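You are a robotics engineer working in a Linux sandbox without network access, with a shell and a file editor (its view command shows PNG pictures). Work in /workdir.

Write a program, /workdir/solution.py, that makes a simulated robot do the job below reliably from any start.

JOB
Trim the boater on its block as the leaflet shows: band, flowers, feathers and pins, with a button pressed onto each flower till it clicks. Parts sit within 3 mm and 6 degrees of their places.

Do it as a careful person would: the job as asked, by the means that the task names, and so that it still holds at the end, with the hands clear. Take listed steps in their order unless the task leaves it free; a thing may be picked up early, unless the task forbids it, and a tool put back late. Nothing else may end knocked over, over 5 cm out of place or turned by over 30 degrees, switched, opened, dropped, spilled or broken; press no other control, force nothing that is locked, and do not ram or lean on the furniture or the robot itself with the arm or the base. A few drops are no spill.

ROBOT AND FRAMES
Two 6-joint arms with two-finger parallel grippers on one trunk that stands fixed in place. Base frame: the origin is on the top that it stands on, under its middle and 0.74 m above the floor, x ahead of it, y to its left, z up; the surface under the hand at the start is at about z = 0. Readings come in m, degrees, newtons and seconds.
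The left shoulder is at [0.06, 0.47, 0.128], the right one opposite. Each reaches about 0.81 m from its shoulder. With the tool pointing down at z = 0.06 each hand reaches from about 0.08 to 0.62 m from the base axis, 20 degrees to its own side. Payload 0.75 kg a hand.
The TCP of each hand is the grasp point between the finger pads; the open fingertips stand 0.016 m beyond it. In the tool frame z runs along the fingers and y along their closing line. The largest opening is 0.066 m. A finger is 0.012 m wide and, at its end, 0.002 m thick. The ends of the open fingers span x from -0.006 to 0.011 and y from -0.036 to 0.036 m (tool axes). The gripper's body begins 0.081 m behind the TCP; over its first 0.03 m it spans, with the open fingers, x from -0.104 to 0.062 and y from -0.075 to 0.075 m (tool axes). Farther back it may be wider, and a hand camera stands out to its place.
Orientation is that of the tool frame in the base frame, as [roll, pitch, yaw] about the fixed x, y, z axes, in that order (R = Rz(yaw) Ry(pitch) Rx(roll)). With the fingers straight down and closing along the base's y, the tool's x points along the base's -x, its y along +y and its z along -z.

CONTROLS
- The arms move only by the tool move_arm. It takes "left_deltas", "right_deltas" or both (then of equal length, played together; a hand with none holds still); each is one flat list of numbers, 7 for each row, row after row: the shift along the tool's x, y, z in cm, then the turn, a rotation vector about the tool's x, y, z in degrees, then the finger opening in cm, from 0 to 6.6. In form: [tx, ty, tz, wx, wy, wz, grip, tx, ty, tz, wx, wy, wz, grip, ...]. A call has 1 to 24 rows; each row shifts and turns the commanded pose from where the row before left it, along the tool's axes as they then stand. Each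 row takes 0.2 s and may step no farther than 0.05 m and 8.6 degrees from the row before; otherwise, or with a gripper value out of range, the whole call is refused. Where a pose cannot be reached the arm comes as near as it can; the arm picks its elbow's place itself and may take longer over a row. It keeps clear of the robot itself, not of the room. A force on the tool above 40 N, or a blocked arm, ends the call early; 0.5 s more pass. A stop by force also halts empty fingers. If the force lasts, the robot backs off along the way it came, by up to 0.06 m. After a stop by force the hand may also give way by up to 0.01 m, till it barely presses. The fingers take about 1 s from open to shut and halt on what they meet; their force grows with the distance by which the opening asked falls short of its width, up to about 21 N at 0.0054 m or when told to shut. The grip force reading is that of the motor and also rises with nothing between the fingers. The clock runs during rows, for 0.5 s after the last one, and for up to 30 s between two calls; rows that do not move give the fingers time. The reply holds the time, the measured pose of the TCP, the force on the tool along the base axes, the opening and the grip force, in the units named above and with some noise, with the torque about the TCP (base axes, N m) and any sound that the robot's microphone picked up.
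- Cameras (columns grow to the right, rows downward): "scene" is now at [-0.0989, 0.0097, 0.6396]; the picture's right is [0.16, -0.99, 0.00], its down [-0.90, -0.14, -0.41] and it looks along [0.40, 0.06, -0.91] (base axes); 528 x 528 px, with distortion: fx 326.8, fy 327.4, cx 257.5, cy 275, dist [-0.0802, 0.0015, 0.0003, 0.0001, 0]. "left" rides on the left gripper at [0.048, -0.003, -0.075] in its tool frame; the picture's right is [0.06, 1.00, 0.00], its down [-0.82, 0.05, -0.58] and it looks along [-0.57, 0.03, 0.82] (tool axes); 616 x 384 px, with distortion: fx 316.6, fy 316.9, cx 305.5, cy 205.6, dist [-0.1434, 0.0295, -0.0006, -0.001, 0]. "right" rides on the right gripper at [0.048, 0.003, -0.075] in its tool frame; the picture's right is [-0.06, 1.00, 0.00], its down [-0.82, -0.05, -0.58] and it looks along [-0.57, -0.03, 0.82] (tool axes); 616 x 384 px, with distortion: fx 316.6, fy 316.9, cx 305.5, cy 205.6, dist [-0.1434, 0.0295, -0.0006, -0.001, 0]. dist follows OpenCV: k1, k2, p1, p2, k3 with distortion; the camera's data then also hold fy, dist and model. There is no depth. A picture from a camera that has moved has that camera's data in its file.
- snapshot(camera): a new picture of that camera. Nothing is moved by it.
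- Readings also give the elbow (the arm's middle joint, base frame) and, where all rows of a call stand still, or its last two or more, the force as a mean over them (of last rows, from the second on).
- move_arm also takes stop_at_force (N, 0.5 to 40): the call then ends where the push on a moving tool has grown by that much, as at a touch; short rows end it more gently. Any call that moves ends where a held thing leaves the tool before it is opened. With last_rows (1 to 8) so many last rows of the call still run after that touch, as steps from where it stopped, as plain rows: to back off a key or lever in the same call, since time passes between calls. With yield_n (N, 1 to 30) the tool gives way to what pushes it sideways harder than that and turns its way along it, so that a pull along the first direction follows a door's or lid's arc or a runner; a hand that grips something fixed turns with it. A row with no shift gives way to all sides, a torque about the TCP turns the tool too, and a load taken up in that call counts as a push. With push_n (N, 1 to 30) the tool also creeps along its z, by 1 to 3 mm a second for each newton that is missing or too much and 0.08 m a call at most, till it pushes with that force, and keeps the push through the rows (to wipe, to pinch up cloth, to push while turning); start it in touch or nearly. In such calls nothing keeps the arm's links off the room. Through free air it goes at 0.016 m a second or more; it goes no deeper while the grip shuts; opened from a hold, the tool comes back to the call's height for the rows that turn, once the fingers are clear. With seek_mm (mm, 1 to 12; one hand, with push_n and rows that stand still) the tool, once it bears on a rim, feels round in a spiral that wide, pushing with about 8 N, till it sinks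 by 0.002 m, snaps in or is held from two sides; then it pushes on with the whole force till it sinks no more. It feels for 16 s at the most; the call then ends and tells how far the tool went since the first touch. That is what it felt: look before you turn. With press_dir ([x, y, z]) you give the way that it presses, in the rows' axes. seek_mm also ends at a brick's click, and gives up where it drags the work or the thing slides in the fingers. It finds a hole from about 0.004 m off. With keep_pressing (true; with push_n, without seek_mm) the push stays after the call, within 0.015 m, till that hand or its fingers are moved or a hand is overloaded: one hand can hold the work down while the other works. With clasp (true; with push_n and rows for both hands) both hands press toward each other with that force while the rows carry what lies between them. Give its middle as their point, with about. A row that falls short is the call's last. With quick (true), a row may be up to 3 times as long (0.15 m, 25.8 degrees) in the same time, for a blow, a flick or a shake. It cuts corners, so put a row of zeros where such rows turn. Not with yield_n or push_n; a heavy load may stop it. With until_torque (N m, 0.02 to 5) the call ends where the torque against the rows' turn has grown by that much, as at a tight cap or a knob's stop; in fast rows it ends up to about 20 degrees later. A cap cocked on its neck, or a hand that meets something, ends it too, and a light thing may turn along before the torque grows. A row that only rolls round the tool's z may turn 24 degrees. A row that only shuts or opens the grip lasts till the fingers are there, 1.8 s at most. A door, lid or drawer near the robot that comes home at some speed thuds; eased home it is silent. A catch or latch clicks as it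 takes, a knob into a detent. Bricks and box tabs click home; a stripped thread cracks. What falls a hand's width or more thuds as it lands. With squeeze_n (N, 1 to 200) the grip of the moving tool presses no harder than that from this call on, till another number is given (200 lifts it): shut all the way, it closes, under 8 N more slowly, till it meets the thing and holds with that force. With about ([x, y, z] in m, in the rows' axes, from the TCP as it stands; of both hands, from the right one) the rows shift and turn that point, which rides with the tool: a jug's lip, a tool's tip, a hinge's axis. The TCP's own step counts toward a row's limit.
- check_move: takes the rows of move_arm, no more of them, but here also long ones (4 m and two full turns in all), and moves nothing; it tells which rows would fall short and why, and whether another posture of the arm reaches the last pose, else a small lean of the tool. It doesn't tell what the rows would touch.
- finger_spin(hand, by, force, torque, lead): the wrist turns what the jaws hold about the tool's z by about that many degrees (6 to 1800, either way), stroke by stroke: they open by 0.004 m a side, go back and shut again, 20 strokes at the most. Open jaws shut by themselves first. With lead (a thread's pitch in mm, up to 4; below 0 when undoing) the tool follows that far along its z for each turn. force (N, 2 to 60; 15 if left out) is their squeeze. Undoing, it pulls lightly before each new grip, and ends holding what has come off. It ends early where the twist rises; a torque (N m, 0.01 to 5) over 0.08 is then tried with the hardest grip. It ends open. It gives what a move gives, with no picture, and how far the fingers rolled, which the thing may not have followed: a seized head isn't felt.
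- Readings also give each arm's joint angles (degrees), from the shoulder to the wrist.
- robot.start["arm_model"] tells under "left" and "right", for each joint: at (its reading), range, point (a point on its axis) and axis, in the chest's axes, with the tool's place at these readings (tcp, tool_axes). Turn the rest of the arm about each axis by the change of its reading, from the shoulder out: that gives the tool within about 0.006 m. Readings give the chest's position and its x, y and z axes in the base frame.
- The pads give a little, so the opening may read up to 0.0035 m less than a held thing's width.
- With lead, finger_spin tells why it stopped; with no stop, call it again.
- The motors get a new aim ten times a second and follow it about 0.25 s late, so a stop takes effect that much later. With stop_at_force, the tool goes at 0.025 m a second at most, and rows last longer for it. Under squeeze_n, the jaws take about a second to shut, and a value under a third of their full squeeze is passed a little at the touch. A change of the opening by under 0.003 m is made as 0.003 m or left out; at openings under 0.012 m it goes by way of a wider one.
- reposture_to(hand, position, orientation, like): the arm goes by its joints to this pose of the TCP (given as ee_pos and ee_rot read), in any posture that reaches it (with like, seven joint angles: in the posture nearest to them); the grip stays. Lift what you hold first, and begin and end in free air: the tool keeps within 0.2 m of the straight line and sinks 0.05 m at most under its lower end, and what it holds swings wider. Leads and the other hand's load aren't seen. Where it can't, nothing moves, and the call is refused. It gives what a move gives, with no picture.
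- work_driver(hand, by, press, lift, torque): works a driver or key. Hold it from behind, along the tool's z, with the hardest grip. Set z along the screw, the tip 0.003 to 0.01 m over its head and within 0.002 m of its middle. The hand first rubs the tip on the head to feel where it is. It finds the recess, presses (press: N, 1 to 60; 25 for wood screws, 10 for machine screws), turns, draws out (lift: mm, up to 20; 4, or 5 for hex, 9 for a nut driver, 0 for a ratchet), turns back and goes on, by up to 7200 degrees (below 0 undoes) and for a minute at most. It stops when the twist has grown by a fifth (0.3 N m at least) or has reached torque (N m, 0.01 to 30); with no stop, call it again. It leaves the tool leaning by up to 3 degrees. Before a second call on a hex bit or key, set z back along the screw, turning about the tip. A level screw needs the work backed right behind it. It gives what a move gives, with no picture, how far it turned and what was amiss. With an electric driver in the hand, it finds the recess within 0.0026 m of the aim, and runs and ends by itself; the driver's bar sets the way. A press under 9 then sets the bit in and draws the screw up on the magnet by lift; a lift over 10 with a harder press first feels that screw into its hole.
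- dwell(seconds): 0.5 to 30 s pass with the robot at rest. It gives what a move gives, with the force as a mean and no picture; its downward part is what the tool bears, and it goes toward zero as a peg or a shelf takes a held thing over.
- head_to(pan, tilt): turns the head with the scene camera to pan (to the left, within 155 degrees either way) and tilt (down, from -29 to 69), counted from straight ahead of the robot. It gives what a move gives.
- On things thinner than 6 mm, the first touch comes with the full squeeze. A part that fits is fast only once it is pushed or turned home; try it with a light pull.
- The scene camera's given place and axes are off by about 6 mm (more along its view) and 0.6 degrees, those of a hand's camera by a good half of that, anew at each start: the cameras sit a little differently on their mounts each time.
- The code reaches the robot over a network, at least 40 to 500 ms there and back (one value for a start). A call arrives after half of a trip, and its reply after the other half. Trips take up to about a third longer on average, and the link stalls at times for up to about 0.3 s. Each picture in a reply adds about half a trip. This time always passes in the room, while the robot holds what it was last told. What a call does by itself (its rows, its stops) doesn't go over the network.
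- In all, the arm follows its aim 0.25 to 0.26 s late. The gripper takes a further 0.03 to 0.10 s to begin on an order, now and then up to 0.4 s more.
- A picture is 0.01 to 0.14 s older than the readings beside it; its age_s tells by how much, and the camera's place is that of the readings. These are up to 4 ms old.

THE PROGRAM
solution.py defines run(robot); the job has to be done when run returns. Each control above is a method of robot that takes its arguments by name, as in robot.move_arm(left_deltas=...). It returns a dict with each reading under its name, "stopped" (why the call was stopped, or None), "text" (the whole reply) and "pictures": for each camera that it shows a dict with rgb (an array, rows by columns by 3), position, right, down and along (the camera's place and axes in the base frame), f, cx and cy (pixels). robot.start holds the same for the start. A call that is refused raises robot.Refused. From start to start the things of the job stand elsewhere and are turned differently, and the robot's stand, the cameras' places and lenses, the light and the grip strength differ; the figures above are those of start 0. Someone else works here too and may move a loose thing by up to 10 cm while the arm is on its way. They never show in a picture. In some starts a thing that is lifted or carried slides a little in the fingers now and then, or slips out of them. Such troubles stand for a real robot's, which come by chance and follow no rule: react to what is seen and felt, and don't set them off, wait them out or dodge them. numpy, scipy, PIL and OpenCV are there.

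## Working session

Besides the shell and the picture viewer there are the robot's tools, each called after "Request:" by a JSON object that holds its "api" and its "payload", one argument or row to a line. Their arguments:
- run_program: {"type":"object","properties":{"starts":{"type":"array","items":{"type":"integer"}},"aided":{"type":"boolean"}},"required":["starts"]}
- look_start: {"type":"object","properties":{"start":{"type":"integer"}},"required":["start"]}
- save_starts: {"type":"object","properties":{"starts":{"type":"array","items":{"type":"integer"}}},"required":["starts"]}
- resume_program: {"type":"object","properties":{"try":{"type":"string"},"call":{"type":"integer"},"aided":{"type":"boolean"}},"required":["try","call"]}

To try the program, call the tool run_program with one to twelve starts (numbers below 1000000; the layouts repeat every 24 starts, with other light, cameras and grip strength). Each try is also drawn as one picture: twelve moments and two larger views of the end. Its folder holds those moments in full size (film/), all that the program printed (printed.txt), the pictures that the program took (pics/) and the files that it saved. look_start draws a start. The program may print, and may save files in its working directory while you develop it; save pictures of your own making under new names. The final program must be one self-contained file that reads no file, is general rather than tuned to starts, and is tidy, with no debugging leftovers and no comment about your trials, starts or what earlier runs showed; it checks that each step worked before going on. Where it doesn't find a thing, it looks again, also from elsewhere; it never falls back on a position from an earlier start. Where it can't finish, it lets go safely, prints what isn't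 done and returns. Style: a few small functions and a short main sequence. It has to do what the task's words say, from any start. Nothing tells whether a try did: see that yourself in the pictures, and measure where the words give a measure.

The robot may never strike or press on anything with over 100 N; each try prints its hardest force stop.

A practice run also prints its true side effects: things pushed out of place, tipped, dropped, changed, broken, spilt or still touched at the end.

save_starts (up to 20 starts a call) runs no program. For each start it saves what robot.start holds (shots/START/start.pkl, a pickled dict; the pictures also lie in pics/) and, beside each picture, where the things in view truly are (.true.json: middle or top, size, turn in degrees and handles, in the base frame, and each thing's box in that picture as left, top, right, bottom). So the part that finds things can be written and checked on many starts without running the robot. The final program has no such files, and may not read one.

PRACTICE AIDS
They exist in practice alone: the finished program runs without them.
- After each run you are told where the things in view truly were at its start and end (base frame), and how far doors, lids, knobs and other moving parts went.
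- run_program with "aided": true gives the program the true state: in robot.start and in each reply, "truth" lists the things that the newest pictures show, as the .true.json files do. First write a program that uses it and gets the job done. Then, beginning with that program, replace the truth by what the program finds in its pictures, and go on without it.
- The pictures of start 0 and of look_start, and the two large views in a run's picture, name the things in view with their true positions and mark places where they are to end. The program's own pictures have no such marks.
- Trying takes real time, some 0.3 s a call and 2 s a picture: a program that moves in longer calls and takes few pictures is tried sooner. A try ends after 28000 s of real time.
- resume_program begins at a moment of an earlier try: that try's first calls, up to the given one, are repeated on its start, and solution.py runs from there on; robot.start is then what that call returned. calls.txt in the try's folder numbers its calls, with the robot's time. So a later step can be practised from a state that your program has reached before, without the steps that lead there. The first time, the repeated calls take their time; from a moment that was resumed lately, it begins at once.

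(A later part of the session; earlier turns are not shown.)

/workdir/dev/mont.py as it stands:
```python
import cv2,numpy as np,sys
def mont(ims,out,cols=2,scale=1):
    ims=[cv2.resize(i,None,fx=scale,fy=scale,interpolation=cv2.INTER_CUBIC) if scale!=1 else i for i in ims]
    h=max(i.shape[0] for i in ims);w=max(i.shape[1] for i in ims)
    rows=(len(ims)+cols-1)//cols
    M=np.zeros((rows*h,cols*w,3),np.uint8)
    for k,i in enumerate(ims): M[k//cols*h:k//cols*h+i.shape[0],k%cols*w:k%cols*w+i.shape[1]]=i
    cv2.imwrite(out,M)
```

```bash
cd /workdir; cat dev/mk.sh dev/hook.py dev/t4.py dev/t5.py; ls; ls dev; nproc; free -g
```

```text
#!/bin/bash
# development build; "final" leaves the hooks out
cd /workdir
python3 - "$@" <<'P'
import glob,sys
text='\n\n\n'.join(open(f).read().strip('\n') for f in sorted(glob.glob('src/[a-z]_*.py')))+'\n'
for extra in sys.argv[1:]:
    if extra!='final': text+='\n'+open(extra).read()
if 'final' not in sys.argv: text+=open('dev/hook.py').read()
open('solution.py','w').write(text)
P

# ======== development hooks
import pickle, os, sys, time as _time, traceback
np.set_printoptions(precision=1, suppress=True, linewidth=200)
LOG=[];SHOTS=[];SPY=None;CELL=None
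def say(*a): LOG.append('[%d] '%SPY.n+' '.join(str(x) for x in a))
_print=print
def print(*a): say('PRINT',*a);_print('[%d]'%SPY.n,*a)
class Spy:
    def __init__(s, robot): s.r=robot; s.start=robot.start; s.Refused=robot.Refused; s.log=[]; s.n=0; s.truth=robot.start.get('truth'); s.last=robot.start
    def __getattr__(s, name):
        f=getattr(s.r,name)
        def call(**kw):
            out=f(**kw); s.n+=1
            if out.get('truth'): s.truth=out['truth']
            if 'time' in out: s.last=out
            s.log.append((s.n,name,kw,{k:v for k,v in out.items() if k not in ('pictures','text')}))
            extra=[l for l in out['text'].split('\n') if not l.startswith(('time','left','right','chest','head','taken','truth'))]
            if out.get('stopped') or (extra and name!='check_move' and name!='snapshot'): say('  !!',name,out.get('stopped'),' | '.join(extra)[:300])
            return out
        return call
def true(t):
    key={'hat':'boater'}.get(t.name,t.name.replace(' flower',' felt') if t.name.endswith('flower') else t.name if 'feather' in t.name else t.name.split()[-1])
    c=[x for x in SPY.truth or [] if (key in x['name'] if key!='pin' else 'hat pin' in x['name'])]
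    if t.located(): c.sort(key=lambda x:norm(np.array(x['centre'])*1e3-place(t.pose())))
    return (np.array(c[0]['centre'])*1e3,c[0]['yaw'],c[0]['tilt']) if c else ()
def where(t):
    if not t.located(): return t.name+' ?'
    T=t.pose();return '%s %s yaw %.1f tilt %.1f'%(t.name,place(T),heading(T),np.degrees(np.arccos(min(T[2,2],1))))+(' TRUE %s %s %s'%true(t) if true(t) else '')
def shot(v):
    SHOTS.append(dict(n=SPY.n,side=v.camera.side if v.camera else 'scene',view=v,fits=[],cam=v.pose(),covers=v.covers));v.shot=SHOTS[-1];return v
def wrap_(owner,name,after):
    f=getattr(owner,name) if owner else globals().get(name)
    if f is None: return
    def g(*a,**k):
        out=f(*a,**k);after(out,*a,**k);return out
    setattr(owner,name,g) if owner else globals().__setitem__(name,g)
wrap_(Arm,'snapshot',lambda v,*a:shot(v));wrap_(Cell,'head_view',lambda v,*a:shot(v))
def _cell(out,c,r):
    global CELL;CELL=c
wrap_(Cell,'__init__',_cell)
_fit=fit
def fit(belief,view,shape,pose,least=0.5,hidden=None):
    T0=inv(view.pose())@pose(); s=_fit(belief,view,shape,pose,least,hidden)
    if hasattr(view,'shot') and least<2:
        view.shot['fits'].append(dict(shape=[tuple(l) for l in shape],before=T0,after=inv(view.pose())@pose(),share=s,least=least,world=pose())); view.shot['cam']=view.pose()
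    return s
def fits():
    return ' '.join('%.2f(%.1f)'%(f['share'],norm(place(f['after']-f['before']))) for f in SHOTS[-1]['fits'])
gi=lambda p,g:[k for k,x in enumerate(p.kind.grips) if x is g][0]
wrap_(None,'survey',lambda o,c,v:say('survey',*[t.name.split()[0][:3]+t.name.split()[-1][0]+('(%d,%d)'%tuple(t.pose()[:2,3]) if t.located() else '?') for t in c.things.values() if not t.carrier]))
wrap_(None,'calibrate',lambda o,a:say('calibrated',a.side,[' '.join('%.2f'%f['share'] for f in s['fits']) for s in SHOTS[-3:]],a.belief[a.side]))
wrap_(None,'glance',lambda o,a,p,*r:say('   glance',a.side[0],fits(),where(p)))
wrap_(None,'first_look',lambda o,a,p:say('   first',a.side[0],fits(),where(p)))
wrap_(None,'choose_grip',lambda o,p,r:say('GRIP',p.name,o.arm.side,gi(p,o.grip),'%.1f'%o.cost))
wrap_(None,'choose_meeting',lambda o,a,p:say(' meeting',gi(p,o.grip),'%.1f'%o.cost,place(o.tool),heading(o.tool)))
wrap_(None,'choose_relay',lambda o,a,p:say(' relay',place(o)))
wrap_(None,'close_on',lambda o,a,p,*r:say(' closed %.1f'%a.width,to_step(p.grip.tool@p.local())))
wrap_(Arm,'descend',lambda o,a,T,*r,**k:say('   descend left %.1f'%o,to_step(inv(T)@a.pose())))
wrap_(Arm,'sink',lambda o,a,d:say('   sink %.1f left %.1f'%(d,o),SPY.last[a.side+'_wrist_force']))
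wrap_(None,'let_go',lambda o,a,p,*r:say(' let go',to_step(inv(p.goal())@p.pose()) if p.carrier else ''))
wrap_(None,'press',lambda o,p:say(' pressed'))
def judge():
    hat=true(CELL['hat'])
    if not hat: return
    H=shift(*hat[0][:2])@turn('z',hat[1]+90);out=['hat yaw %d'%(hat[1]+90)]
    MID={'band':(3.5,0,13),'flower':(0,0,5.5),'button':(0,0,7),'pin':(0,0,10.3),'feather':(0,1,41.5)}
    for p in CELL.things.values():
        if isinstance(p,Part) and true(p):
            G=H@(p.spot if p.seat is CELL['hat'] else CELL['band'].spot@p.spot);c,yaw,tilt=true(p)
            d=c-apply(G,[MID[p.name.split()[-1]]])[0];y=wrap(yaw-heading(G),p.kind.period) if p.kind.period else 0
            out.append('%s%s %.0f,%.0f,%.0f y%.0f t%d%s'%(p.name[0],p.name.split()[-1][:2],*d,y,tilt,' BAD' if norm(d)>3 or np.hypot(y,tilt)>6 else ''))
    print(' | '.join(out))
_run=run
def run(robot):
    global SPY;SPY=spy=Spy(robot);t0=_time.process_time()
    try:
        _run(spy)
        if spy.truth: CELL.snapshot();judge()
    except Exception: print(traceback.format_exc()[-1200:])
    print('calls',spy.n,'pictures',len(SHOTS),'time',spy.last['time'],'cpu %.0f'%(_time.process_time()-t0))
    for s in SHOTS:
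        v=s.pop('view'); s.update(focus=v.focus,middle=v.middle,dist=v.dist,jpg=cv2.imencode('.jpg',v.rgb.astype(np.uint8),[1,97,cv2.IMWRITE_JPEG_SAMPLING_FACTOR,cv2.IMWRITE_JPEG_SAMPLING_FACTOR_444])[1])
    pickle.dump(dict(log=spy.log,shots=SHOTS),open('dump.pk','wb'));open('log.txt','w').write('\n'.join(LOG)+'\n')
exec(open('/workdir/dev/lib.py').read())
def rundir(a): return sorted(glob.glob(f'/workdir/runs/*{a}'))[-1]
def getdump(run): return pickle.load(open(run+'/dump.pk','rb'))
def shot_view(s):
    pic=dict(rgb=cv2.imdecode(s['jpg'],1),f=s['focus'][0],fy=s['focus'][1],cx=s['middle'][0],cy=s['middle'][1],dist=s['dist'])
    return View(s['side'],pic,lambda:s['cam'],s['covers'])
def shots(run,ns,out='pics/a.png',cols=3,crop=None,k=1,marks=True):
    D=getdump(run);ims=[]
    for s in D['shots']:
        if s['n'] not in ns: continue
        v=shot_view(s);im=big(v,k)
        for f in s['fits'] if marks else []: overlay(im,v,[Layer(*l) for l in f['shape']],v.pose()@f['after'],k,.8)
        if crop: im=im[crop[1]*k:crop[3]*k,crop[0]*k:crop[2]*k].copy()
        cv2.putText(im,str(s['n'])+' '+' '.join('%.2f'%f['share'] for f in s['fits']),(3,14),0,.5,(0,255,255),1);ims.append(im)
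    mont(ims,out,cols)
if __name__=='__main__':
    run=rundir(sys.argv[1]);ns=[int(x) for x in sys.argv[2].split(',')]
    shots(run,ns,cols=int(sys.argv[3]) if len(sys.argv)>3 else 3,crop=eval(sys.argv[4]) if len(sys.argv)>4 else None,k=int(sys.argv[5]) if len(sys.argv)>5 else 1,marks=len(sys.argv)<7)
exec(open('/workdir/dev/t4.py').read().split("if __name__")[0])
run=rundir(sys.argv[1]);a,b=int(sys.argv[2]),int(sys.argv[3]);names=sys.argv[4:]
np.set_printoptions(precision=1,suppress=True,linewidth=220)
for n,name,kw,r in getdump(run)['log']:
    if a<=n<=b:
        tr=' '.join(f"{t['name'][-8:]} {np.array(t['centre'])*1e3} {t['yaw']} {t['tilt']}" for t in r.get('truth') or [] if any(x in t['name'] for x in names))
        h=[s for s in SIDE if s+'_deltas' in kw]
        if h:
            h=h[0];d=np.reshape(kw[h+'_deltas'],(-1,7))
            print(n,h[0],len(d),'p',np.array(r[h+'_ee_pos'])*1e3,np.array(r[h+'_ee_rot']),'w %.1f'%(r[h+'_gripper_width']*1e3),'F',r[h+'_wrist_force'],r.get('stopped') or '',r.get('heard') or '',tr)
        else: print(n,name,tr)
dev
pics
runs
shots
solution.py
src
start0
ba1.py
ba2.pkl
ba2.py
base0.py
data.py
e1.py
e2.py
e3.py
e4.py
e5.py
edge.py
fing.py
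hook.py
kfit.py
kfit2.py
kin.py
kq.py
lib.py
mk.sh
mont.py
p1.py
p2.py
s1.py
s2.py
s3.py
s4.py
s5.py
s6.py
s7.py
s8.py
t1.py
t2.py
t3.py
t4.py
t5.py
v.py
x0.py
x1.py
x2.py
2
               total        used        free      shared  buff/cache   available
Mem:               3           0           3           0           0           3
Swap:              0           0           0
```

```bash
cd /workdir; ls runs; cat runs/*019_start0/log.txt | cut -c1-220
```

```text
002_start1
004_start0
005_start0
006_start0
006_start7
007_start0
008_start12
009_start0
010_start0
011_start0
012_start0
013_start0
014_start0
015_start24
016_start26
016_start28
016_start36
016_start37
016_start40
018_start0
019_start0
[5] survey hath(295,16) holh(365,314) eas0(441,-653) eas1(631,306) eas2(442,-154) banb(171,276) redf(160,-91) yelf(100,112) pinf(48,-184) bluf(198,-252) redb(230,-196) yelb(294,-192) pinb(382,-232) blub(268,-236)
[12] calibrated right ['0.94 0.91', '1.00 1.00', '0.97 0.99'] [ 0.6 -0.3 -0.2 -1.6  0.5 -1.5  4.3 -0.6 -3.6  3.1  4.2 -0.5  0.1  0.3  0.6]
[19] calibrated left ['0.99 1.00', '0.99 1.00', '0.98 0.99'] [-0.4 -0.9  0.7 -1.2 -0.2 -0.1 10.3 -1.  -2.4 -1.5  1.5  3.7  0.4 -0.2  0.4]
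[21] survey hath(294,16) holh(363,314) eas0(440,-653) eas1(629,306) eas2(441,-154) banb(170,276) redf(158,-91) yelf(99,112) pinf(47,-183) bluf(197,-251) redb(228,-196) yelb(380,-232) pinb(292,-192) blub(268,-236)
[21] GRIP band left 2 2.6
[24]    first l 0.89(1.9) 0.91(1.7) band [169.9 276.4  -0.1] yaw -178.7 tilt 0.1 TRUE [162. 279.  13.] -178.0 0
[24] GRIP band left 2 1.9
[26]    glance l 0.00(0.0) 0.85(0.5) band [170.  276.4  -0. ] yaw -178.7 tilt 0.1 TRUE [162. 279.  13.] -178.0 0
[30]    descend left 0.7 [ 0.4 -0.  -0.7  0.1  0.1 -0. ]
[31]  closed 48.2 [ 1.   0.4 -0.  -0.1 -0.1  0.3]
[34]    glance l 1.00(0.2) 0.82(0.4) band [171.6 276.5  69.4] yaw -179.1 tilt 1.0 TRUE [164. 280.  83.] -179.0 1
[38]    glance l 0.97(0.5) 0.79(0.2) band [294.9  17.4 122.9] yaw -90.1 tilt 0.4 TRUE [293.  18. 137.] -90.0 0
[43]    descend left -1.1 [0.6 0.  0.8 0.1 0.2 0.2]
[44]    glance l 0.97(0.3) 0.82(0.1) band [293.9  17.5  97.1] yaw -90.6 tilt 0.3 TRUE [292.  18. 111.] -90.0 0
[47]    descend left 0.4 [ 0.2  0.7 -0.4 -0.2  0.1  0.2]
[57]    sink 64.9 left -0.1 [0.2, -1.9, 5.6]
[61]    glance l 0.99(0.3) 0.83(2.2) band [293.6  14.7  25.5] yaw -91.8 tilt 0.4 TRUE [291.  15.  38.] -91.0 0
[61]  let go [ 2.  -0.8  0.4  0.1 -0.4 -2.9]
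[61] GRIP red flower left 1 3.4
[65]    first l 1.00(0.2) 1.00(1.8) red flower [159.  -90.1   0. ] yaw 23.2 tilt 0.0 TRUE [157. -89.   6.] -156.0 0
[65] GRIP red flower left 0 3.7
[67]    first l 0.00(0.0) 1.00(0.7) red flower [158.9 -90.6   0.1] yaw 23.2 tilt 0.0 TRUE [157. -89.   6.] -156.0 0
[67] GRIP red flower left 0 3.6
[69]    glance l 0.00(0.0) 0.00(0.0) 0.99(0.4) red flower [159.1 -90.6   0.1] yaw 23.3 tilt 0.1 TRUE [157. -89.   6.] -156.0 0
[76]    descend left -3.1 [ 0.6 -0.5  3.1  0.4  0.3 -0.3]
[77]  closed 40.1 [ 0.1  0.   2.2  0.3 -0.3 -0.4]
[80]    glance l 0.00(0.0) 0.00(0.0) 0.96(0.7) red flower [159.7 -96.8  71.3] yaw -156.6 tilt 1.1 TRUE [157. -95.  77.] -156.0 1
[84]    glance l 0.97(0.5) 1.00(0.3) 0.92(0.1) red flower [232.5 103.5  79.9] yaw 150.6 tilt 0.6 TRUE [229. 107.  84.] 151.0 1
[89]    descend left 0.8 [ 0.5  0.8 -0.8  0.   0.1  0.3]
[90]    glance l 1.00(0.2) 0.96(0.1) 0.90(0.0) red flower [232.1 102.7  55.3] yaw 151.0 tilt 0.6 TRUE [228. 106.  60.] 151.0 0
[95]    descend left -1.2 [-0.3  0.3  1.3 -0.2  0.8  0. ]
[98]    sink 19.6 left 1.4 [0.5, -1.5, 3.7]
[102]    glance l 0.92(0.6) 0.98(0.4) 0.98(1.3) red flower [232.5 103.1  25.9] yaw 149.3 tilt 0.5 TRUE [229. 106.  31.] 150.0 0
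[102]  let go [  0.5  -0.5   0.9  -0.2  -0.4 117.9]
[102] GRIP yellow flower left 0 2.2
[104]    first l 0.00(0.0) 0.99(0.4) yellow flower [ 99.8 112.7   0. ] yaw 12.9 tilt 0.0 TRUE [ 96. 114.   6.] -107.0 0
[104] GRIP yellow flower left 0 2.1
[106]    glance l 0.00(0.0) 0.00(0.0) 0.97(0.4) yellow flower [100.  112.6   0. ] yaw 12.9 tilt 0.0 TRUE [ 96. 114.   6.] -107.0 0
[110]    descend left 0.0 [ 0.2  0.4 -0.1 -0.5 -0.4 -0.4]
[111]  closed 42.5 [-0.1 -0.1  0.1 -0.5  0.4 -0.4]
[114]    glance l 0.00(0.0) 0.00(0.0) 0.77(2.6) yellow flower [ 97.7 111.7  66.4] yaw 131.9 tilt 1.6 TRUE [ 95. 113.  75.] -107.0 1
[116]    glance l 0.86(0.5) 0.97(0.6) 0.65(0.2) yellow flower [198.2  48.9  80.9] yaw 150.9 tilt 1.3 TRUE [196.  51.  88.] -88.0 2
[120]    descend left 0.7 [-0.3  0.2 -0.7  0.1  0.2  0.1]
[121]    glance l 0.81(0.3) 1.00(0.3) 0.80(0.2) yellow flower [197.4  48.4  54.7] yaw 151.5 tilt 1.8 TRUE [195.  51.  62.] -88.0 4
[127]    descend left -0.8 [-1.1  0.5  0.8  0.1  1.7  0. ]
[130]    sink 20.0 left 1.9 [0.2, -1.6, 3.4]
[134]    glance l 0.88(0.5) 1.00(0.2) 0.97(1.3) yellow flower [198.2  47.8  25.6] yaw 151.6 tilt 0.6 TRUE [195.  50.  31.] -88.0 0
[134]  let go [  0.1  -0.7   1.    0.2  -0.6 120.1]
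[134] GRIP pink flower right 0 3.3
[138]    first r 0.86(4.5) 0.99(1.2) pink flower [  47.4 -182.6    0. ] yaw 73.4 tilt 0.0 TRUE [  46. -182.    6.] -106.0 0
[138] GRIP pink flower right 0 2.7
[140]    glance r 0.38(0.0) 0.00(0.0) 0.97(0.4) pink flower [  47.4 -182.6    0. ] yaw 73.5 tilt 0.0 TRUE [  46. -182.    6.] -106.0 0
[144]    descend left 0.1 [ 0.3  0.3 -0.1 -0.3 -0.1  0.4]
[145]  closed 39.2 [ 1.7 -0.   1.1 -0.3  0.   0.4]
[148]    glance r 0.52(0.0) 0.16(0.0) 0.94(0.8) pink flower [  47.  -183.9   71.1] yaw 73.3 tilt 0.2 TRUE [  46. -183.   77.] -106.0 1
[150]    glance r 1.00(0.9) 0.00(0.0) 0.83(0.0) pink flower [199.3 -21.2  75.9] yaw 31.8 tilt 1.8 TRUE [198. -19.  81.] -148.0 0
[154]    descend left -0.6 [-0.6 -0.9  0.6  0.1  0.5 -0. ]
[155]    glance r 1.00(0.3) 0.43(0.0) 0.86(0.1) pink flower [200.5 -20.9  53.1] yaw 31.6 tilt 0.5 TRUE [199. -18.  58.] -148.0 1
[160]    descend left -2.1 [-0.5  0.2  2.2  0.3  0.6  0.2]
[163]    sink 18.7 left 4.6 [-1.4, 1.0, 4.1]
[165]    glance r 1.00(0.2) 0.00(0.0) 0.86(0.2) pink flower [200.6 -21.1  69.2] yaw 32.0 tilt 0.2 TRUE [199. -19.  74.] -148.0 1
[170]    descend left -0.9 [-0.1  0.1  0.9  0.2 -0.2 -0.1]
[171]    glance r 1.00(0.3) 0.68(1.4) 0.87(0.2) pink flower [199.8 -20.7  53. ] yaw 31.8 tilt 0.6 TRUE [198. -18.  58.] -148.0 1
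[174]    descend left -0.9 [ 0.5  0.2  0.9  0.4 -0.1 -0.1]
[177]    sink 19.9 left 2.4 [0.1, 1.4, 3.5]
[181]    glance r 0.98(0.3) 0.20(0.0) 0.95(1.3) pink flower [200.1 -19.3  25.3] yaw 32.1 tilt 1.3 TRUE [198. -17.  31.] -148.0 0
[181]  let go [ 0.5  0.4  1.  -0.4 -0.9  0.6]
[181] GRIP blue flower right 1 3.7
[183]    first r 0.00(0.0) 0.99(1.4) 0.91(0.4) 1.00(0.7) blue flower [ 196.6 -250.9    0.1] yaw 84.7 tilt 0.0 TRUE [ 196. -249.    6.] 85.0 0
[183] GRIP blue flower right 1 3.2
[185]    glance r 0.00(0.0) 0.00(0.0) 0.98(0.3) blue flower [ 196.6 -251.     0. ] yaw 84.7 tilt 0.0 TRUE [ 196. -249.    6.] 85.0 0
[189]    descend left -0.3 [-0.  -0.2  0.3 -0.1  0.1  0.2]
[190]  closed 42.7 [-0.6  0.   1.8  0.2 -0.3  0.2]
[193]    glance r 0.00(0.0) 0.00(0.0) 0.88(2.3) blue flower [ 181.4 -241.6   64.4] yaw -35.2 tilt 0.8 TRUE [ 180. -239.   72.] 85.0 1
[195]    glance r 0.82(0.7) 0.93(2.3) 0.85(0.5) blue flower [234.8 -75.   78.7] yaw 31.6 tilt 0.4 TRUE [232. -73.  86.] 152.0 2
[200]    descend left -0.3 [-0.6 -1.   0.5 -0.  -0.1  0.3]
[201]    glance r 0.85(0.2) 0.84(0.3) 0.82(0.1) blue flower [237.7 -73.7  53.2] yaw 31.2 tilt 0.4 TRUE [235. -72.  60.] 151.0 2
[204]    descend left 0.5 [ 0.1  0.1 -0.6 -0.7 -0.2  0.2]
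[208]    sink 21.3 left -0.5 [0.3, 0.9, 2.9]
[212]    glance r 0.93(0.2) 0.68(0.1) 0.98(1.6) blue flower [235.1 -73.4  25.7] yaw 31.2 tilt 0.5 TRUE [233. -71.  31.] 151.0 0
[212]  let go [-1.   0.1  1.1  0.1 -0.3  0.1]
[212] GRIP red flower's button right 1 6.2
[214]    first r 0.97(0.6) 0.90(0.8) 0.96(0.4) 0.00(0.0) red flower's button [ 228.3 -195.5   -0. ] yaw -0.0 tilt 0.0 TRUE [ 227. -194.    7.] 107.0 0
[214] GRIP red flower's button right 1 6.1
[216]    glance r 0.75(0.1) 0.00(0.0) 0.95(0.2) red flower's button [ 228.4 -195.6   -0.1] yaw -1.2 tilt 0.0 TRUE [ 227. -194.    7.] 107.0 0
[220]    descend left 0.3 [-0.1 -0.3 -0.3  0.1 -0.1  0. ]
[221]  closed 16.4 [-0.6  0.   0.1  0.   0.3  0.1]
[224]    glance r 0.97(0.2) 0.43(0.0) 0.93(1.0) red flower's button [ 211.2 -197.    66.4] yaw -1.1 tilt 5.8 TRUE [ 210. -195.   74.] 107.0 1
[229]    glance r 0.47(0.0) 0.21(0.0) 1.00(0.8) red flower's button [229.8 101.8  75.3] yaw 120.2 tilt 5.7 TRUE [228. 103.  83.] -130.0 6
[233]    descend left -0.3 [-0.2 -0.   0.4 -0.2  0.1  0.4]
[234]    glance r 0.74(1.2) 0.00(0.0) 0.93(0.1) red flower's button [232.4 102.8  54.7] yaw 120.8 tilt 1.0 TRUE [229. 105.  62.] -130.0 2
[240]    descend left -4.2 [ 1.4  0.5  4.  -0.4 -1.1  0.3]
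[241]    sink 5.6 left 0.2 [2.5, 6.2, 1.5]
[245]    glance r 0.85(0.5) 0.50(0.0) 0.52(0.9) red flower's button [231.5 104.2  36.8] yaw 120.6 tilt 0.2 TRUE [229. 106.  45.] -129.0 0
[245]  let go [ -0.5   0.5  -0.    0.4   0.4 119.4]
[251]    glance l 0.97(0.5) 0.85(2.3) 0.94(1.0) red flower's button [231.8 103.4  37.5] yaw 121.4 tilt 1.0 TRUE [229. 106.  45.] -129.0 0
[257]    descend left -1.2 [-0.  -0.   1.2  0.6 -0.2  0.2]
[261]   !! move_arm None heard: snap
[262]  pressed
[262] GRIP yellow flower's button right 0 5.5
[266]    first r 0.27(0.0) 1.00(1.3) yellow flower's button [ 381.2 -232.4   -0. ] yaw -0.1 tilt 0.0 TRUE [ 379. -230.    7.] 63.0 0
[266] GRIP yellow flower's button right 0 5.1
[268]    glance r 0.00(0.0) 0.02(0.0) 0.90(0.3) yellow flower's button [ 381.2 -232.4   -0. ] yaw -0.6 tilt 0.0 TRUE [ 379. -230.    7.] 63.0 0
[276]    descend left -1.9 [ 1.1  0.1  1.9 -0.3  0.   0.5]
[277]  closed 16.9 [ 0.8 -0.   1.6 -0.1  0.5  0.9]
[280]    glance r 0.31(0.0) 0.16(0.0) 1.00(0.3) yellow flower's button [ 392.5 -230.1   67.7] yaw 59.4 tilt 2.3 TRUE [ 391. -228.   75.] 65.0 2
[284]    glance r 0.70(0.7) 0.86(0.5) 1.00(0.3) yellow flower's button [198.5  48.7  76. ] yaw 151.1 tilt 1.1 TRUE [196.  51.  84.] 157.0 1
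[288]    descend left 0.7 [-0.4  0.4 -0.7  0.   0.1 -0.2]
[289]    glance r 0.80(0.1) 0.00(0.0) 0.87(0.1) yellow flower's button [197.6  48.8  55.5] yaw 151.5 tilt 0.3 TRUE [195.  51.  63.] 158.0 2
[294]    descend left -3.4 [-0.3  0.4  3.4 -0.2 -0.4 -0.2]
[295]    sink 6.4 left 5.9 [-0.8, -1.2, 5.9]
[297]    glance r 0.65(0.5) 0.89(0.2) 1.00(0.3) yellow flower's button [197.   51.4  67.6] yaw 151.3 tilt 1.4 TRUE [194.  54.  75.] 158.0 1
[299]    descend left 16.8 [ -0.1  -0.6 -16.8   0.6  -0.2   0. ]
[300]    glance r 0.71(0.1) 0.90(0.1) 1.00(0.5) yellow flower's button [197.9  51.2  72. ] yaw 151.0 tilt 2.6 TRUE [195.  54.  79.] 157.0 2
[302]    descend left 20.5 [  2.6   0.4 -20.3   0.3   0.    0. ]
[305]    sink 30.3 left 16.6 [1.4, 3.0, 2.4]
[307]    glance r 0.70(0.3) 0.76(0.3) 0.93(1.2) yellow flower's button [198.   48.7  69.9] yaw 150.8 tilt 4.3 TRUE [195.  51.  76.] 157.0 5
[309]    descend left 16.8 [  1.5  -0.5 -16.8   0.6  -0.1   0.1]
[310]    glance r 0.80(0.2) 0.88(0.2) 0.97(0.4) yellow flower's button [197.8  51.9  72. ] yaw 150.7 tilt 1.1 TRUE [195.  55.  78.] 157.0 10
[312]    descend left 19.8 [  4.3   0.5 -19.4   0.1  -0.1   0.1]
[313]    sink 29.6 left 28.3 [-0.7, 5.3, 3.0]
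[314] PRINT the yellow flower's button does not go home; trying again
[317]    glance r 0.88(0.5) 0.91(0.4) 0.90(0.2) yellow flower's button [198.1  48.5  79.5] yaw 151.2 tilt 0.4 TRUE [195.  51.  85.] 158.0 11
[321]    descend left -1.9 [-0.3  0.2  1.8 -0.6 -0.   0.1]
[322]    glance r 0.80(0.2) 0.73(0.3) 1.00(0.4) yellow flower's button [197.9  50.7  52.9] yaw 150.3 tilt 1.0 TRUE [195.  53.  58.] 157.0 11
[327]    descend left -0.4 [-0.1 -0.4  0.4 -0.3 -0.9  0.5]
[329]    sink 9.4 left 3.0 [0.8, 5.1, 6.8]
[333]    glance r 0.94(0.5) 0.76(0.7) 0.94(0.6) yellow flower's button [198.2  51.3  36. ] yaw 152.3 tilt 1.1 TRUE [196.  53.  45.] 160.0 0
[333]  let go [ -0.1  -0.   -0.5  -0.6  -0.9 151.8]
[336]    glance r 0.82(0.2) 0.88(0.4) 0.93(1.5) yellow flower's button [198.2  51.3  37.5] yaw 152.0 tilt 1.8 TRUE [196.  53.  45.] 160.0 0
[344]    descend left -3.1 [ 0.3 -0.7  3.   0.  -0.2  0. ]
[352]   !! move_arm None heard: snap
[353]  pressed
[353] GRIP pink flower's button right 0 4.7
[357]    first r 0.92(0.8) 0.97(0.8) 1.00(0.7) pink flower's button [ 292.3 -192.    -0. ] yaw 2.2 tilt 0.0 TRUE [ 291. -190.    7.] 103.0 0
[357] GRIP pink flower's button right 0 4.4
[359]    glance r 0.96(0.3) 0.34(0.0) 0.88(0.4) pink flower's button [ 292.4 -192.    -0.1] yaw 4.0 tilt 0.0 TRUE [ 291. -190.    7.] 103.0 0
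[365]    descend left -1.6 [-0.4 -0.1  1.5  0.1 -0.5 -0.2]
[366]  closed 16.4 [-0.6  0.   1.6  0.2  0.5 -0.2]
[369]    glance r 0.74(0.3) 0.82(0.7) 1.00(0.0) pink flower's button [ 290.9 -191.    68.2] yaw 124.1 tilt 2.8 TRUE [ 290. -189.   75.] 104.0 1
[373]    glance r 0.74(0.4) 0.83(0.3) 1.00(0.6) pink flower's button [199.9 -16.9  79.9] yaw 179.6 tilt 3.0 TRUE [198. -15.  87.] 160.0 2
[377]    descend left -0.2 [ 0.1 -0.5  0.3  0.4  0.4  0.2]
[378]    glance r 0.89(0.2) 0.82(0.1) 0.82(0.1) pink flower's button [199.1 -17.2  54.7] yaw 179.9 tilt 0.7 TRUE [196. -15.  62.] 160.0 6
[382]    descend left -0.3 [ 0.3 -0.   0.3 -0.   0.3  0.6]
[384]    sink 9.5 left 1.1 [0.6, 0.8, 5.6]
[388]    glance r 0.96(0.9) 0.74(0.3) 1.00(1.0) pink flower's button [198.  -16.2  35.9] yaw -179.8 tilt 0.7 TRUE [197. -14.  45.] 159.0 0
[388]  let go [  -0.7    0.6   -0.5   -0.5    1.1 -180. ]
[391]    glance r 0.80(0.4) 0.00(0.0) 1.00(0.3) pink flower's button [197.9 -16.3  36.2] yaw -179.2 tilt 1.5 TRUE [197. -14.  45.] 159.0 0
[401]    descend left -1.7 [ 0.  -0.9  1.7  0.2  0.3 -0.2]
[409]   !! move_arm None heard: snap
[410]  pressed
[410] GRIP blue flower's button right 0 5.1
[414]    first r 0.80(0.3) 1.00(0.4) blue flower's button [ 268.  -236.1   -0. ] yaw -1.5 tilt 0.0 TRUE [ 267. -234.    7.] -24.0 0
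[414] GRIP blue flower's button right 0 4.9
[416]    glance r 0.25(0.0) 0.17(0.0) 0.90(0.6) blue flower's button [ 268.1 -236.3   -0.1] yaw 2.0 tilt 0.0 TRUE [ 267. -234.    7.] -24.0 0
[421]    descend left -0.0 [-0.6 -0.5  0.   0.1  0.  -0.4]
[422]  closed 17.1 [-0.6 -0.   0.3 -0.  -0.  -0.4]
[425]    glance r 0.74(0.1) 0.00(0.0) 1.00(0.3) blue flower's button [ 268.5 -235.9   70.1] yaw 150.3 tilt 1.6 TRUE [ 268. -234.   77.] -25.0 0
[427]    glance r 0.75(0.5) 0.87(1.1) 1.00(0.8) blue flower's button [235.  -72.9  78.9] yaw -149.9 tilt 5.6 TRUE [233. -70.  85.] 36.0 2
[431]    descend left -0.6 [ 0.  -0.6  0.6  0.1  0.4  0.5]
[432]    glance r 0.00(0.0) 0.89(0.2) 0.93(0.5) blue flower's button [235.  -71.3  55. ] yaw -149.3 tilt 0.8 TRUE [233. -69.  61.] 36.0 8
[436]    descend left -1.7 [ 0.3 -0.2  1.6 -0.2 -0.8 -0.2]
[438]    sink 8.1 left 3.7 [-1.7, 1.3, 3.7]
[440]    glance r 1.00(1.2) 0.87(0.1) 0.97(0.3) blue flower's button [236.2 -71.8  70.7] yaw -149.6 tilt 0.7 TRUE [234. -70.  77.] 36.0 6
[444]    descend left -1.9 [-0.7  0.5  1.9 -0.3  0.3 -0.3]
[445]    glance r 0.00(0.0) 0.91(0.2) 0.93(0.2) blue flower's button [234.5 -73.   52.8] yaw -149.3 tilt 1.0 TRUE [232. -71.  60.] 37.0 7
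[448]    descend left 0.6 [ 0.4  0.1 -0.5 -0.6  0.  -0.4]
[450]    sink 10.4 left 1.4 [-0.9, -1.2, 7.5]
[454]    glance r 1.00(0.4) 0.84(0.2) 1.00(1.0) blue flower's button [234.1 -72.7  35.9] yaw -150.1 tilt 0.6 TRUE [233. -70.  45.] 42.0 0
[454]  let go [   0.    -0.2   -0.7    0.2    0.5 -150.4]
[457]    glance r 0.00(0.0) 0.85(0.5) 0.75(1.8) blue flower's button [234.3 -72.5  37.5] yaw -149.4 tilt 0.5 TRUE [233. -70.  45.] 42.0 0
[466]    descend left -1.3 [-0.4 -0.2  1.3  0.4 -0.3  0.4]
[471]   !! move_arm None heard: snap
[472]  pressed
[472] GRIP first pin left 0 1.2
[476]    first l 0.00(0.0) 1.00(1.1) 0.84(0.5) first pin [366.5 288.5  28.1] yaw -83.6 tilt 0.4 TRUE [362. 292.  38.] -83.0 0
[476] GRIP first pin left 0 0.6
[478]    glance l 0.00(0.0) 0.00(0.0) 0.87(0.4) first pin [366.5 288.5  28.2] yaw -83.4 tilt 0.3 TRUE [362. 292.  38.] -83.0 0
[482]    descend left 0.6 [-0.5 -0.1 -0.6  0.1 -0.3 -0.2]
[483]  closed 13.7 [-0.6  0.1  0.8  0.2  0.2 -0.1]
[486]    glance l 0.00(0.0) 0.00(0.0) 0.93(0.4) first pin [369.9 287.6  81.7] yaw 66.3 tilt 1.1 TRUE [366. 291.  91.] -84.0 1
[490]    glance l 0.95(0.3) 1.00(1.6) 0.95(0.2) first pin [316.7 110.9 106.4] yaw 57.5 tilt 0.5 TRUE [314. 114. 117.] -93.0 0
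[495]    descend left -1.4 [-1.   0.6  1.4 -0.   0.3 -0.4]
[496]    glance l 0.93(0.3) 0.98(0.2) 0.98(0.2) first pin [316.8 110.7  80.6] yaw 57.8 tilt 0.5 TRUE [314. 114.  91.] -92.0 0
[500]    descend left -2.2 [-0.2  0.6  2.2  0.   0.3 -0.1]
[503]    sink 20.3 left 3.3 [1.0, -1.4, 3.7]
[507]    glance l 0.96(0.3) 0.88(0.4) 0.82(0.7) first pin [317.  108.8  51.1] yaw 57.7 tilt 2.1 TRUE [313. 113.  61.] -94.0 0
[507]  let go [  0.7   0.1  -0.1  -1.3  -1.9 150.1]
[507] GRIP second pin left 0 0.4
[509]    first l 0.00(0.0) 0.99(1.3) 0.91(0.3) second pin [372.4 238.7  28.1] yaw -83.4 tilt 0.4 TRUE [369. 241.  38.] -83.0 0
[509] GRIP second pin left 0 0.3
[511]    glance l 0.00(0.0) 0.00(0.0) 0.84(0.5) second pin [372.4 238.7  28.1] yaw -83.4 tilt 0.3 TRUE [369. 241.  38.] -83.0 0
[516]    descend left -0.4 [ 0.1 -0.2  0.4  0.4 -0.2  0.2]
[517]  closed 13.7 [-0.6  0.2  0.6  0.4  0.4  0.1]
[520]    glance l 0.00(0.0) 0.00(0.0) 0.93(0.2) second pin [375.4 237.3  83.4] yaw 65.9 tilt 0.2 TRUE [372. 241.  94.] -83.0 0
[522]    glance l 0.95(0.4) 0.84(0.1) 0.93(0.8) second pin [282.6 113.  107.7] yaw 87.4 tilt 0.9 TRUE [280. 116. 117.] -62.0 1
[527]    descend left 0.4 [ 0.4 -0.1 -0.5 -0.  -0.3 -0.4]
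[528]    glance l 1.00(0.2) 0.85(0.1) 0.98(0.1) second pin [278.5 111.1  82.4] yaw 87.5 tilt 0.4 TRUE [276. 114.  92.] -61.0 0
[538]    descend left -3.8 [-0.5 -0.   3.8  0.1 -0.5  0.2]
[541]    sink 18.7 left 3.5 [0.3, -0.9, 4.1]
[543]    glance l 1.00(0.5) 0.94(0.2) 0.95(0.4) second pin [278.7 110.3  99.8] yaw 87.4 tilt 1.0 TRUE [276. 113. 110.] -61.0 1
[547]    descend left -0.6 [ 0.1  1.   0.6 -0.2  0.3 -0.1]
[548]    glance l 0.93(0.1) 0.88(0.1) 0.95(0.1) second pin [278.  110.9  81.1] yaw 87.1 tilt 0.3 TRUE [275. 114.  91.] -61.0 0
[552]    descend left -1.3 [-0.4  0.2  1.3 -0.1 -0.   0.2]
[556]    sink 21.2 left 1.2 [0.6, -0.1, 3.2]
[560]    glance l 1.00(0.3) 0.49(0.0) 0.80(1.1) second pin [279.4 110.2  51. ] yaw 86.8 tilt 2.0 TRUE [276. 114.  61.] -61.0 0
[560]  let go [  0.5   0.2   0.1  -2.7  -1.2 179.4]
[560] GRIP green feather left 4 8.9
[562]    first l 0.00(0.0) 0.68(0.9) 0.58(0.4) green feather [354.9 388.2  28.2] yaw -84.9 tilt 0.3 TRUE [353. 390.  70.] -83.0 0
[562] GRIP green feather left 4 9.0
[564]    glance l 0.00(0.0) 0.00(0.0) 0.80(0.5) green feather [354.8 388.1  28.2] yaw -85.0 tilt 0.4 TRUE [353. 390.  70.] -83.0 0
[568]    descend left 0.7 [-0.1 -0.3 -0.9  0.   0.4  0. ]
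[569]  closed 3.2 [-0.4 -0.4 -0.6 -0.4  0.4 -0.1]
[572]    glance l 0.00(0.0) 0.00(0.0) 0.79(5.0) green feather [361.3 388.2  84. ] yaw -88.5 tilt 4.3 TRUE [356. 392. 124.] -85.0 4
[572]  meeting 13 4.6 [150.   0. 170.] 105.00000000000001
[578]    glance l 0.00(0.0) 0.00(0.0) 0.60(2.0) green feather [148.6   0.6 170.8] yaw 106.1 tilt 1.3 TRUE [146.   2. 212.] 108.0 2
[581]    glance r 0.00(0.0) 0.00(0.0) 0.89(1.8) green feather [149.4  -2.  171.3] yaw 106.2 tilt 2.2 TRUE [147.   1. 214.] 109.0 3
[583]    glance r 0.00(0.0) 0.00(0.0) 0.83(0.1) green feather [149.5  -2.3 171.5] yaw 106.5 tilt 2.2 TRUE [147.   1. 214.] 109.0 3
[587]    descend left 0.4 [-0.3  0.1 -0.2  0.5 -0.2 -0.1]
[588]  closed 6.7 [-0.2 -0.1  1.5  0.5 -0.1  1. ]
[598]    glance r 0.89(1.5) 0.77(1.9) 0.71(1.8) green feather [270.  -79.7 106.6] yaw -5.3 tilt 3.3 TRUE [269. -75. 149.] -1.0 1
[602]    descend left -0.1 [ 0.2 -0.  -0.3 -0.2  0.4 -0.3]
[603]    glance r 0.86(1.2) 0.75(0.8) 0.71(1.6) green feather [266.8 -79.3  82.2] yaw -3.3 tilt 1.2 TRUE [265. -76. 124.] 1.0 3
[609]    descend left 0.5 [ 0.3  0.6 -1.3  1.5 -2.  -0.5]
[611]    sink 23.0 left 17.4 [-0.6, -0.7, 9.6]
[613]    glance r 0.92(0.3) 0.79(0.7) 0.76(0.9) green feather [267.8 -77.2  97.5] yaw -1.9 tilt 1.4 TRUE [269. -71. 139.] 4.0 2
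[617]    descend left -2.4 [ 2.  -0.7  1.3 -0.6  0.5  0.9]
[618]    glance r 0.87(0.4) 0.78(0.5) 0.79(0.0) green feather [270.7 -78.3  79.5] yaw -1.9 tilt 0.4 TRUE [273. -74. 121.] 4.0 3
[622]    descend left 0.5 [-0.5  0.2 -0.2 -0.1 -0.1  0.7]
[626]    sink 23.0 left 0.3 [0.0, 0.9, 4.2]
[630]    glance r 0.88(1.2) 0.73(1.0) 0.54(0.3) green feather [270.8 -77.   52. ] yaw -3.1 tilt 2.9 TRUE [269. -69.  93.] 6.0 4
[630]  let go [ 0.2 -0.2  0.1 -1.  -2.  -0.2]
[630] GRIP purple feather left 1 9.6
[634]    first l 0.99(1.2) 0.98(4.1) 0.89(1.1) purple feather [361.9 337.6  28.3] yaw -86.9 tilt 1.2 TRUE [363. 341.  70.] -84.0 0
[634] GRIP purple feather left 2 9.0
[636]    glance l 0.96(0.4) 0.84(0.6) 0.88(1.1) purple feather [362.  337.7  28.5] yaw -87.0 tilt 0.4 TRUE [363. 341.  70.] -84.0 0
[642]    descend left -3.4 [ 2.5  0.3  2.4  0.8  0.6 -0.5]
[643]  closed 3.2 [ 1.   1.3  4.8  1.1 -0.8  0.2]
[646]    glance l 0.94(0.3) 0.91(0.6) 0.76(4.3) purple feather [367.5 338.   85.9] yaw -89.2 tilt 4.6 TRUE [365. 343. 129.] -87.0 3
[646]  meeting 19 4.4 [250. -60. 170.] -105.0
[651]    glance l 0.00(0.0) 0.00(0.0) 0.84(3.9) purple feather [253.2 -65.8 170. ] yaw -104.7 tilt 2.2 TRUE [254. -60. 216.] -103.0 3
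[654]    glance r 0.00(0.0) 0.00(0.0) 0.93(6.5) purple feather [254.3 -61.3 173.4] yaw -104.9 tilt 3.1 TRUE [254. -61. 216.] -103.0 3
[656]    glance r 0.00(0.0) 0.00(0.0) 0.93(0.6) purple feather [254.2 -61.4 173.6] yaw -104.8 tilt 3.1 TRUE [254. -61. 216.] -103.0 3
[662]    descend left -4.0 [3.1 0.  2.2 0.1 1.4 0. ]
[663]  closed 9.0 [-0.2  0.3  3.5  1.4  0.9  0.3]
[674]    glance r 0.93(1.3) 0.68(0.5) 0.89(0.4) purple feather [310.1 -78.1 110.6] yaw -2.7 tilt 2.1 TRUE [307. -74. 152.] -1.0 1
[678]    descend left 0.0 [ 0.1  0.1 -0.1  0.1 -0.2 -0.1]
[679]    glance r 1.00(0.2) 0.67(0.4) 0.96(0.4) purple feather [307.9 -78.1  83.3] yaw -3.0 tilt 0.3 TRUE [306. -77. 125.] -1.0 1
[683]    descend left -2.1 [ 1.9  1.   0.9  1.2  0.1 -0. ]
[686]    sink 20.4 left 1.5 [-4.9, -1.9, 2.2]
[690]    glance r 0.98(0.6) 0.80(0.8) 0.86(0.9) purple feather [310.2 -78.6  50.9] yaw -0.4 tilt 0.2 TRUE [308. -75.  93.] 1.0 0
[690]  let go [-0.7  0.1 -0.4 -0.1  0.2  1.2]
[692] PRINT The boater is trimmed.
[693] PRINT calls 693 pictures 112 time 1110.5 cpu 56
```

```bash
cd /workdir; ls runs/*019_start0 runs/*019_start0/film | head -50; ls start0/pics; cat dev/lib.py | head -60
```

```text
runs/019_start0:
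calls.txt
dump.pk
film
film.png
log.txt
pics
printed.txt
solution.py

runs/019_start0/film:
00_0s.png
01_40s.png
02_88s.png
03_126s.png
04_179s.png
05_285s.png
06_394s.png
07_611s.png
08_716s.png
09_838s.png
10_1034s.png
11_1111s.png
000_left.json
000_left.png
000_right.json
000_right.png
000_scene.json
000_scene.png
import sys,glob,pickle,json,time,os
sys.path.append('/workdir/dev')
from mont import mont
for f in sorted(glob.glob('/workdir/src/[a-z]_*.py')): exec(compile(open(f).read(),f,'exec'))
np.set_printoptions(precision=1,suppress=True,linewidth=200)
def big(view,s=1): return cv2.resize(view.rgb[:,:,::-1].astype(np.uint8),None,fx=s,fy=s,interpolation=cv2.INTER_CUBIC)
def dots(im,uv,col=(0,0,255),s=1,r=1):
    for u,v in np.reshape(uv,(-1,2)):
        if abs(u)<5000 and abs(v)<5000: cv2.circle(im,(int(((u+.5)*s-.5)*16),int(((v+.5)*s-.5)*16)),int(r*16),col,-1,cv2.LINE_AA,4)
def overlay(im,view,shape,T,s=1,r=1):
    e=outline(view,shape,inv(view.pose())@T)
    if len(e.points)==0: return
    m,st=edge_offsets(view,e,2);ok=(st>.05)&(abs(m)<1.2);uv=view.pixels(e.points)
    dots(im,uv[ok],(0,255,0),s,r);dots(im,uv[~ok],(0,0,255),s,r)
def given(p):
    T=shift(*np.multiply(p['position'],1e3));T[:3,:3]=np.transpose([p['right'],p['down'],p['along']]);return T
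def gview(p,cam='scene'):
    T=given(p);return View(cam,p,lambda:T)
def truth_of(layout):
    T={}
    for f in glob.glob(f'/workdir/shots/{layout%24}/pics/*.true.json'):
        for t in json.load(open(f))['things']: T[(t['name'],tuple(t['centre']))]=t
    return [dict(t,p=np.array(t['centre'])*1e3) for t in T.values()]
def collected():
    return {int(f.split('start')[1].split('/')[0]):pickle.load(open(f,'rb')) for f in sorted(glob.glob('/workdir/runs/016*/views.pk'))}
```

View /workdir/runs/019_start0/film.png

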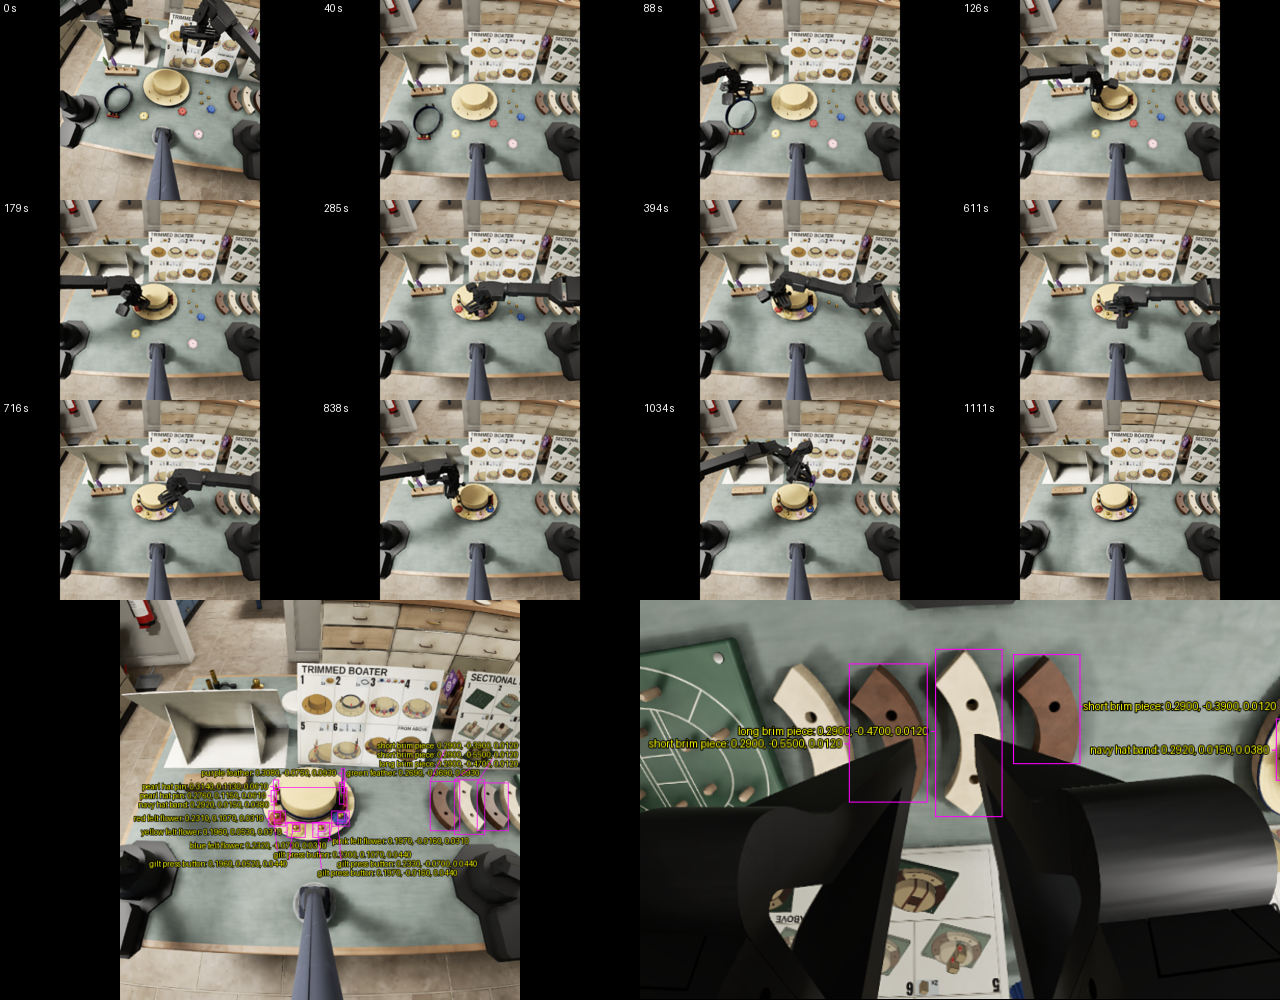

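View /workdir/start0/pics/000_scene.png

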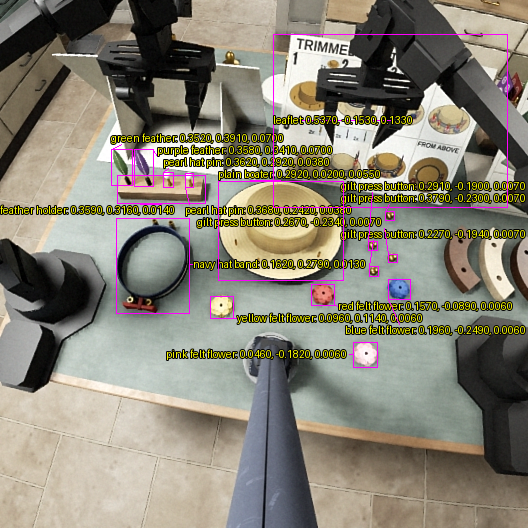

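```bash
cd /workdir; for d in runs/*; do echo $d $(stat -c '%y' $d/solution.py | cut -c12-19) $(stat -c '%y' $d/printed.txt | cut -c12-19) $(wc -l < $d/calls.txt) $(ls $d/pics | wc -l) $(tail -1 $d/calls.txt | cut -c1-60); done; ls -l --time-style=full-iso runs/019_start0/pics | awk '{print $7,$9}' | grep png | cut -c1-8,19- | head -120 | column -c 200
```

```text
runs/002_start1 6
runs/004_start0 21:14:24 21:14:43 21 26 21 19.1 s snapshot
runs/005_start0 21:15:23 21:16:13 49 44 49 61.2 s move_arm
runs/006_start0 21:19:38 21:21:55 113 114 113 159.7 s move_arm
runs/006_start7 21:19:38 21:21:48 113 114 113 156.1 s move_arm
runs/007_start0 21:26:16 21:26:16 129 38 129 124.0 s move_arm
runs/008_start12 21:32:18 21:32:55 80 18 80 37.9 s check_move
runs/009_start0 21:43:49 21:51:45 279 144 279 317.6 s move_arm
runs/010_start0 21:54:56 21:57:05 89 38 89 131.2 s snapshot
runs/011_start0 21:58:28 22:05:59 292 110 292 356.3 s move_arm
runs/012_start0 22:10:17 22:12:41 87 42 87 128.4 s snapshot
runs/013_start0 22:13:51 22:18:30 174 72 174 236.9 s move_arm
runs/014_start0 22:21:01 22:22:03 38 28 38 68.6 s snapshot
runs/015_start24 22:24:21 22:24:32 8 12 8 11.9 s snapshot
runs/016_start26 22:25:30 22:25:54 13 16 13 26.8 s snapshot
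runs/016_start28 22:25:43 22:26:05 13 16 13 23.0 s snapshot
runs/016_start36 22:25:30 22:25:54 13 16 13 27.0 s snapshot
runs/016_start37 22:25:27 22:25:50 13 16 13 25.1 s snapshot
runs/016_start40 22:25:27 22:25:51 13 16 13 27.8 s snapshot
runs/018_start0 23:00:51 23:02:14 34 28 34 86.3 s snapshot
runs/019_start0 23:02:53 23:28:28 693 230 693 1110.6 s snapshotstat: cannot statx 'runs/002_start1/solution.py': No such file or directory
stat: cannot statx 'runs/002_start1/printed.txt': No such file or directory
bash: runs/002_start1/calls.txt: No such file or directory
tail: cannot open 'runs/002_start1/calls.txt' for reading: No such file or directory
bash: column: command not found
```

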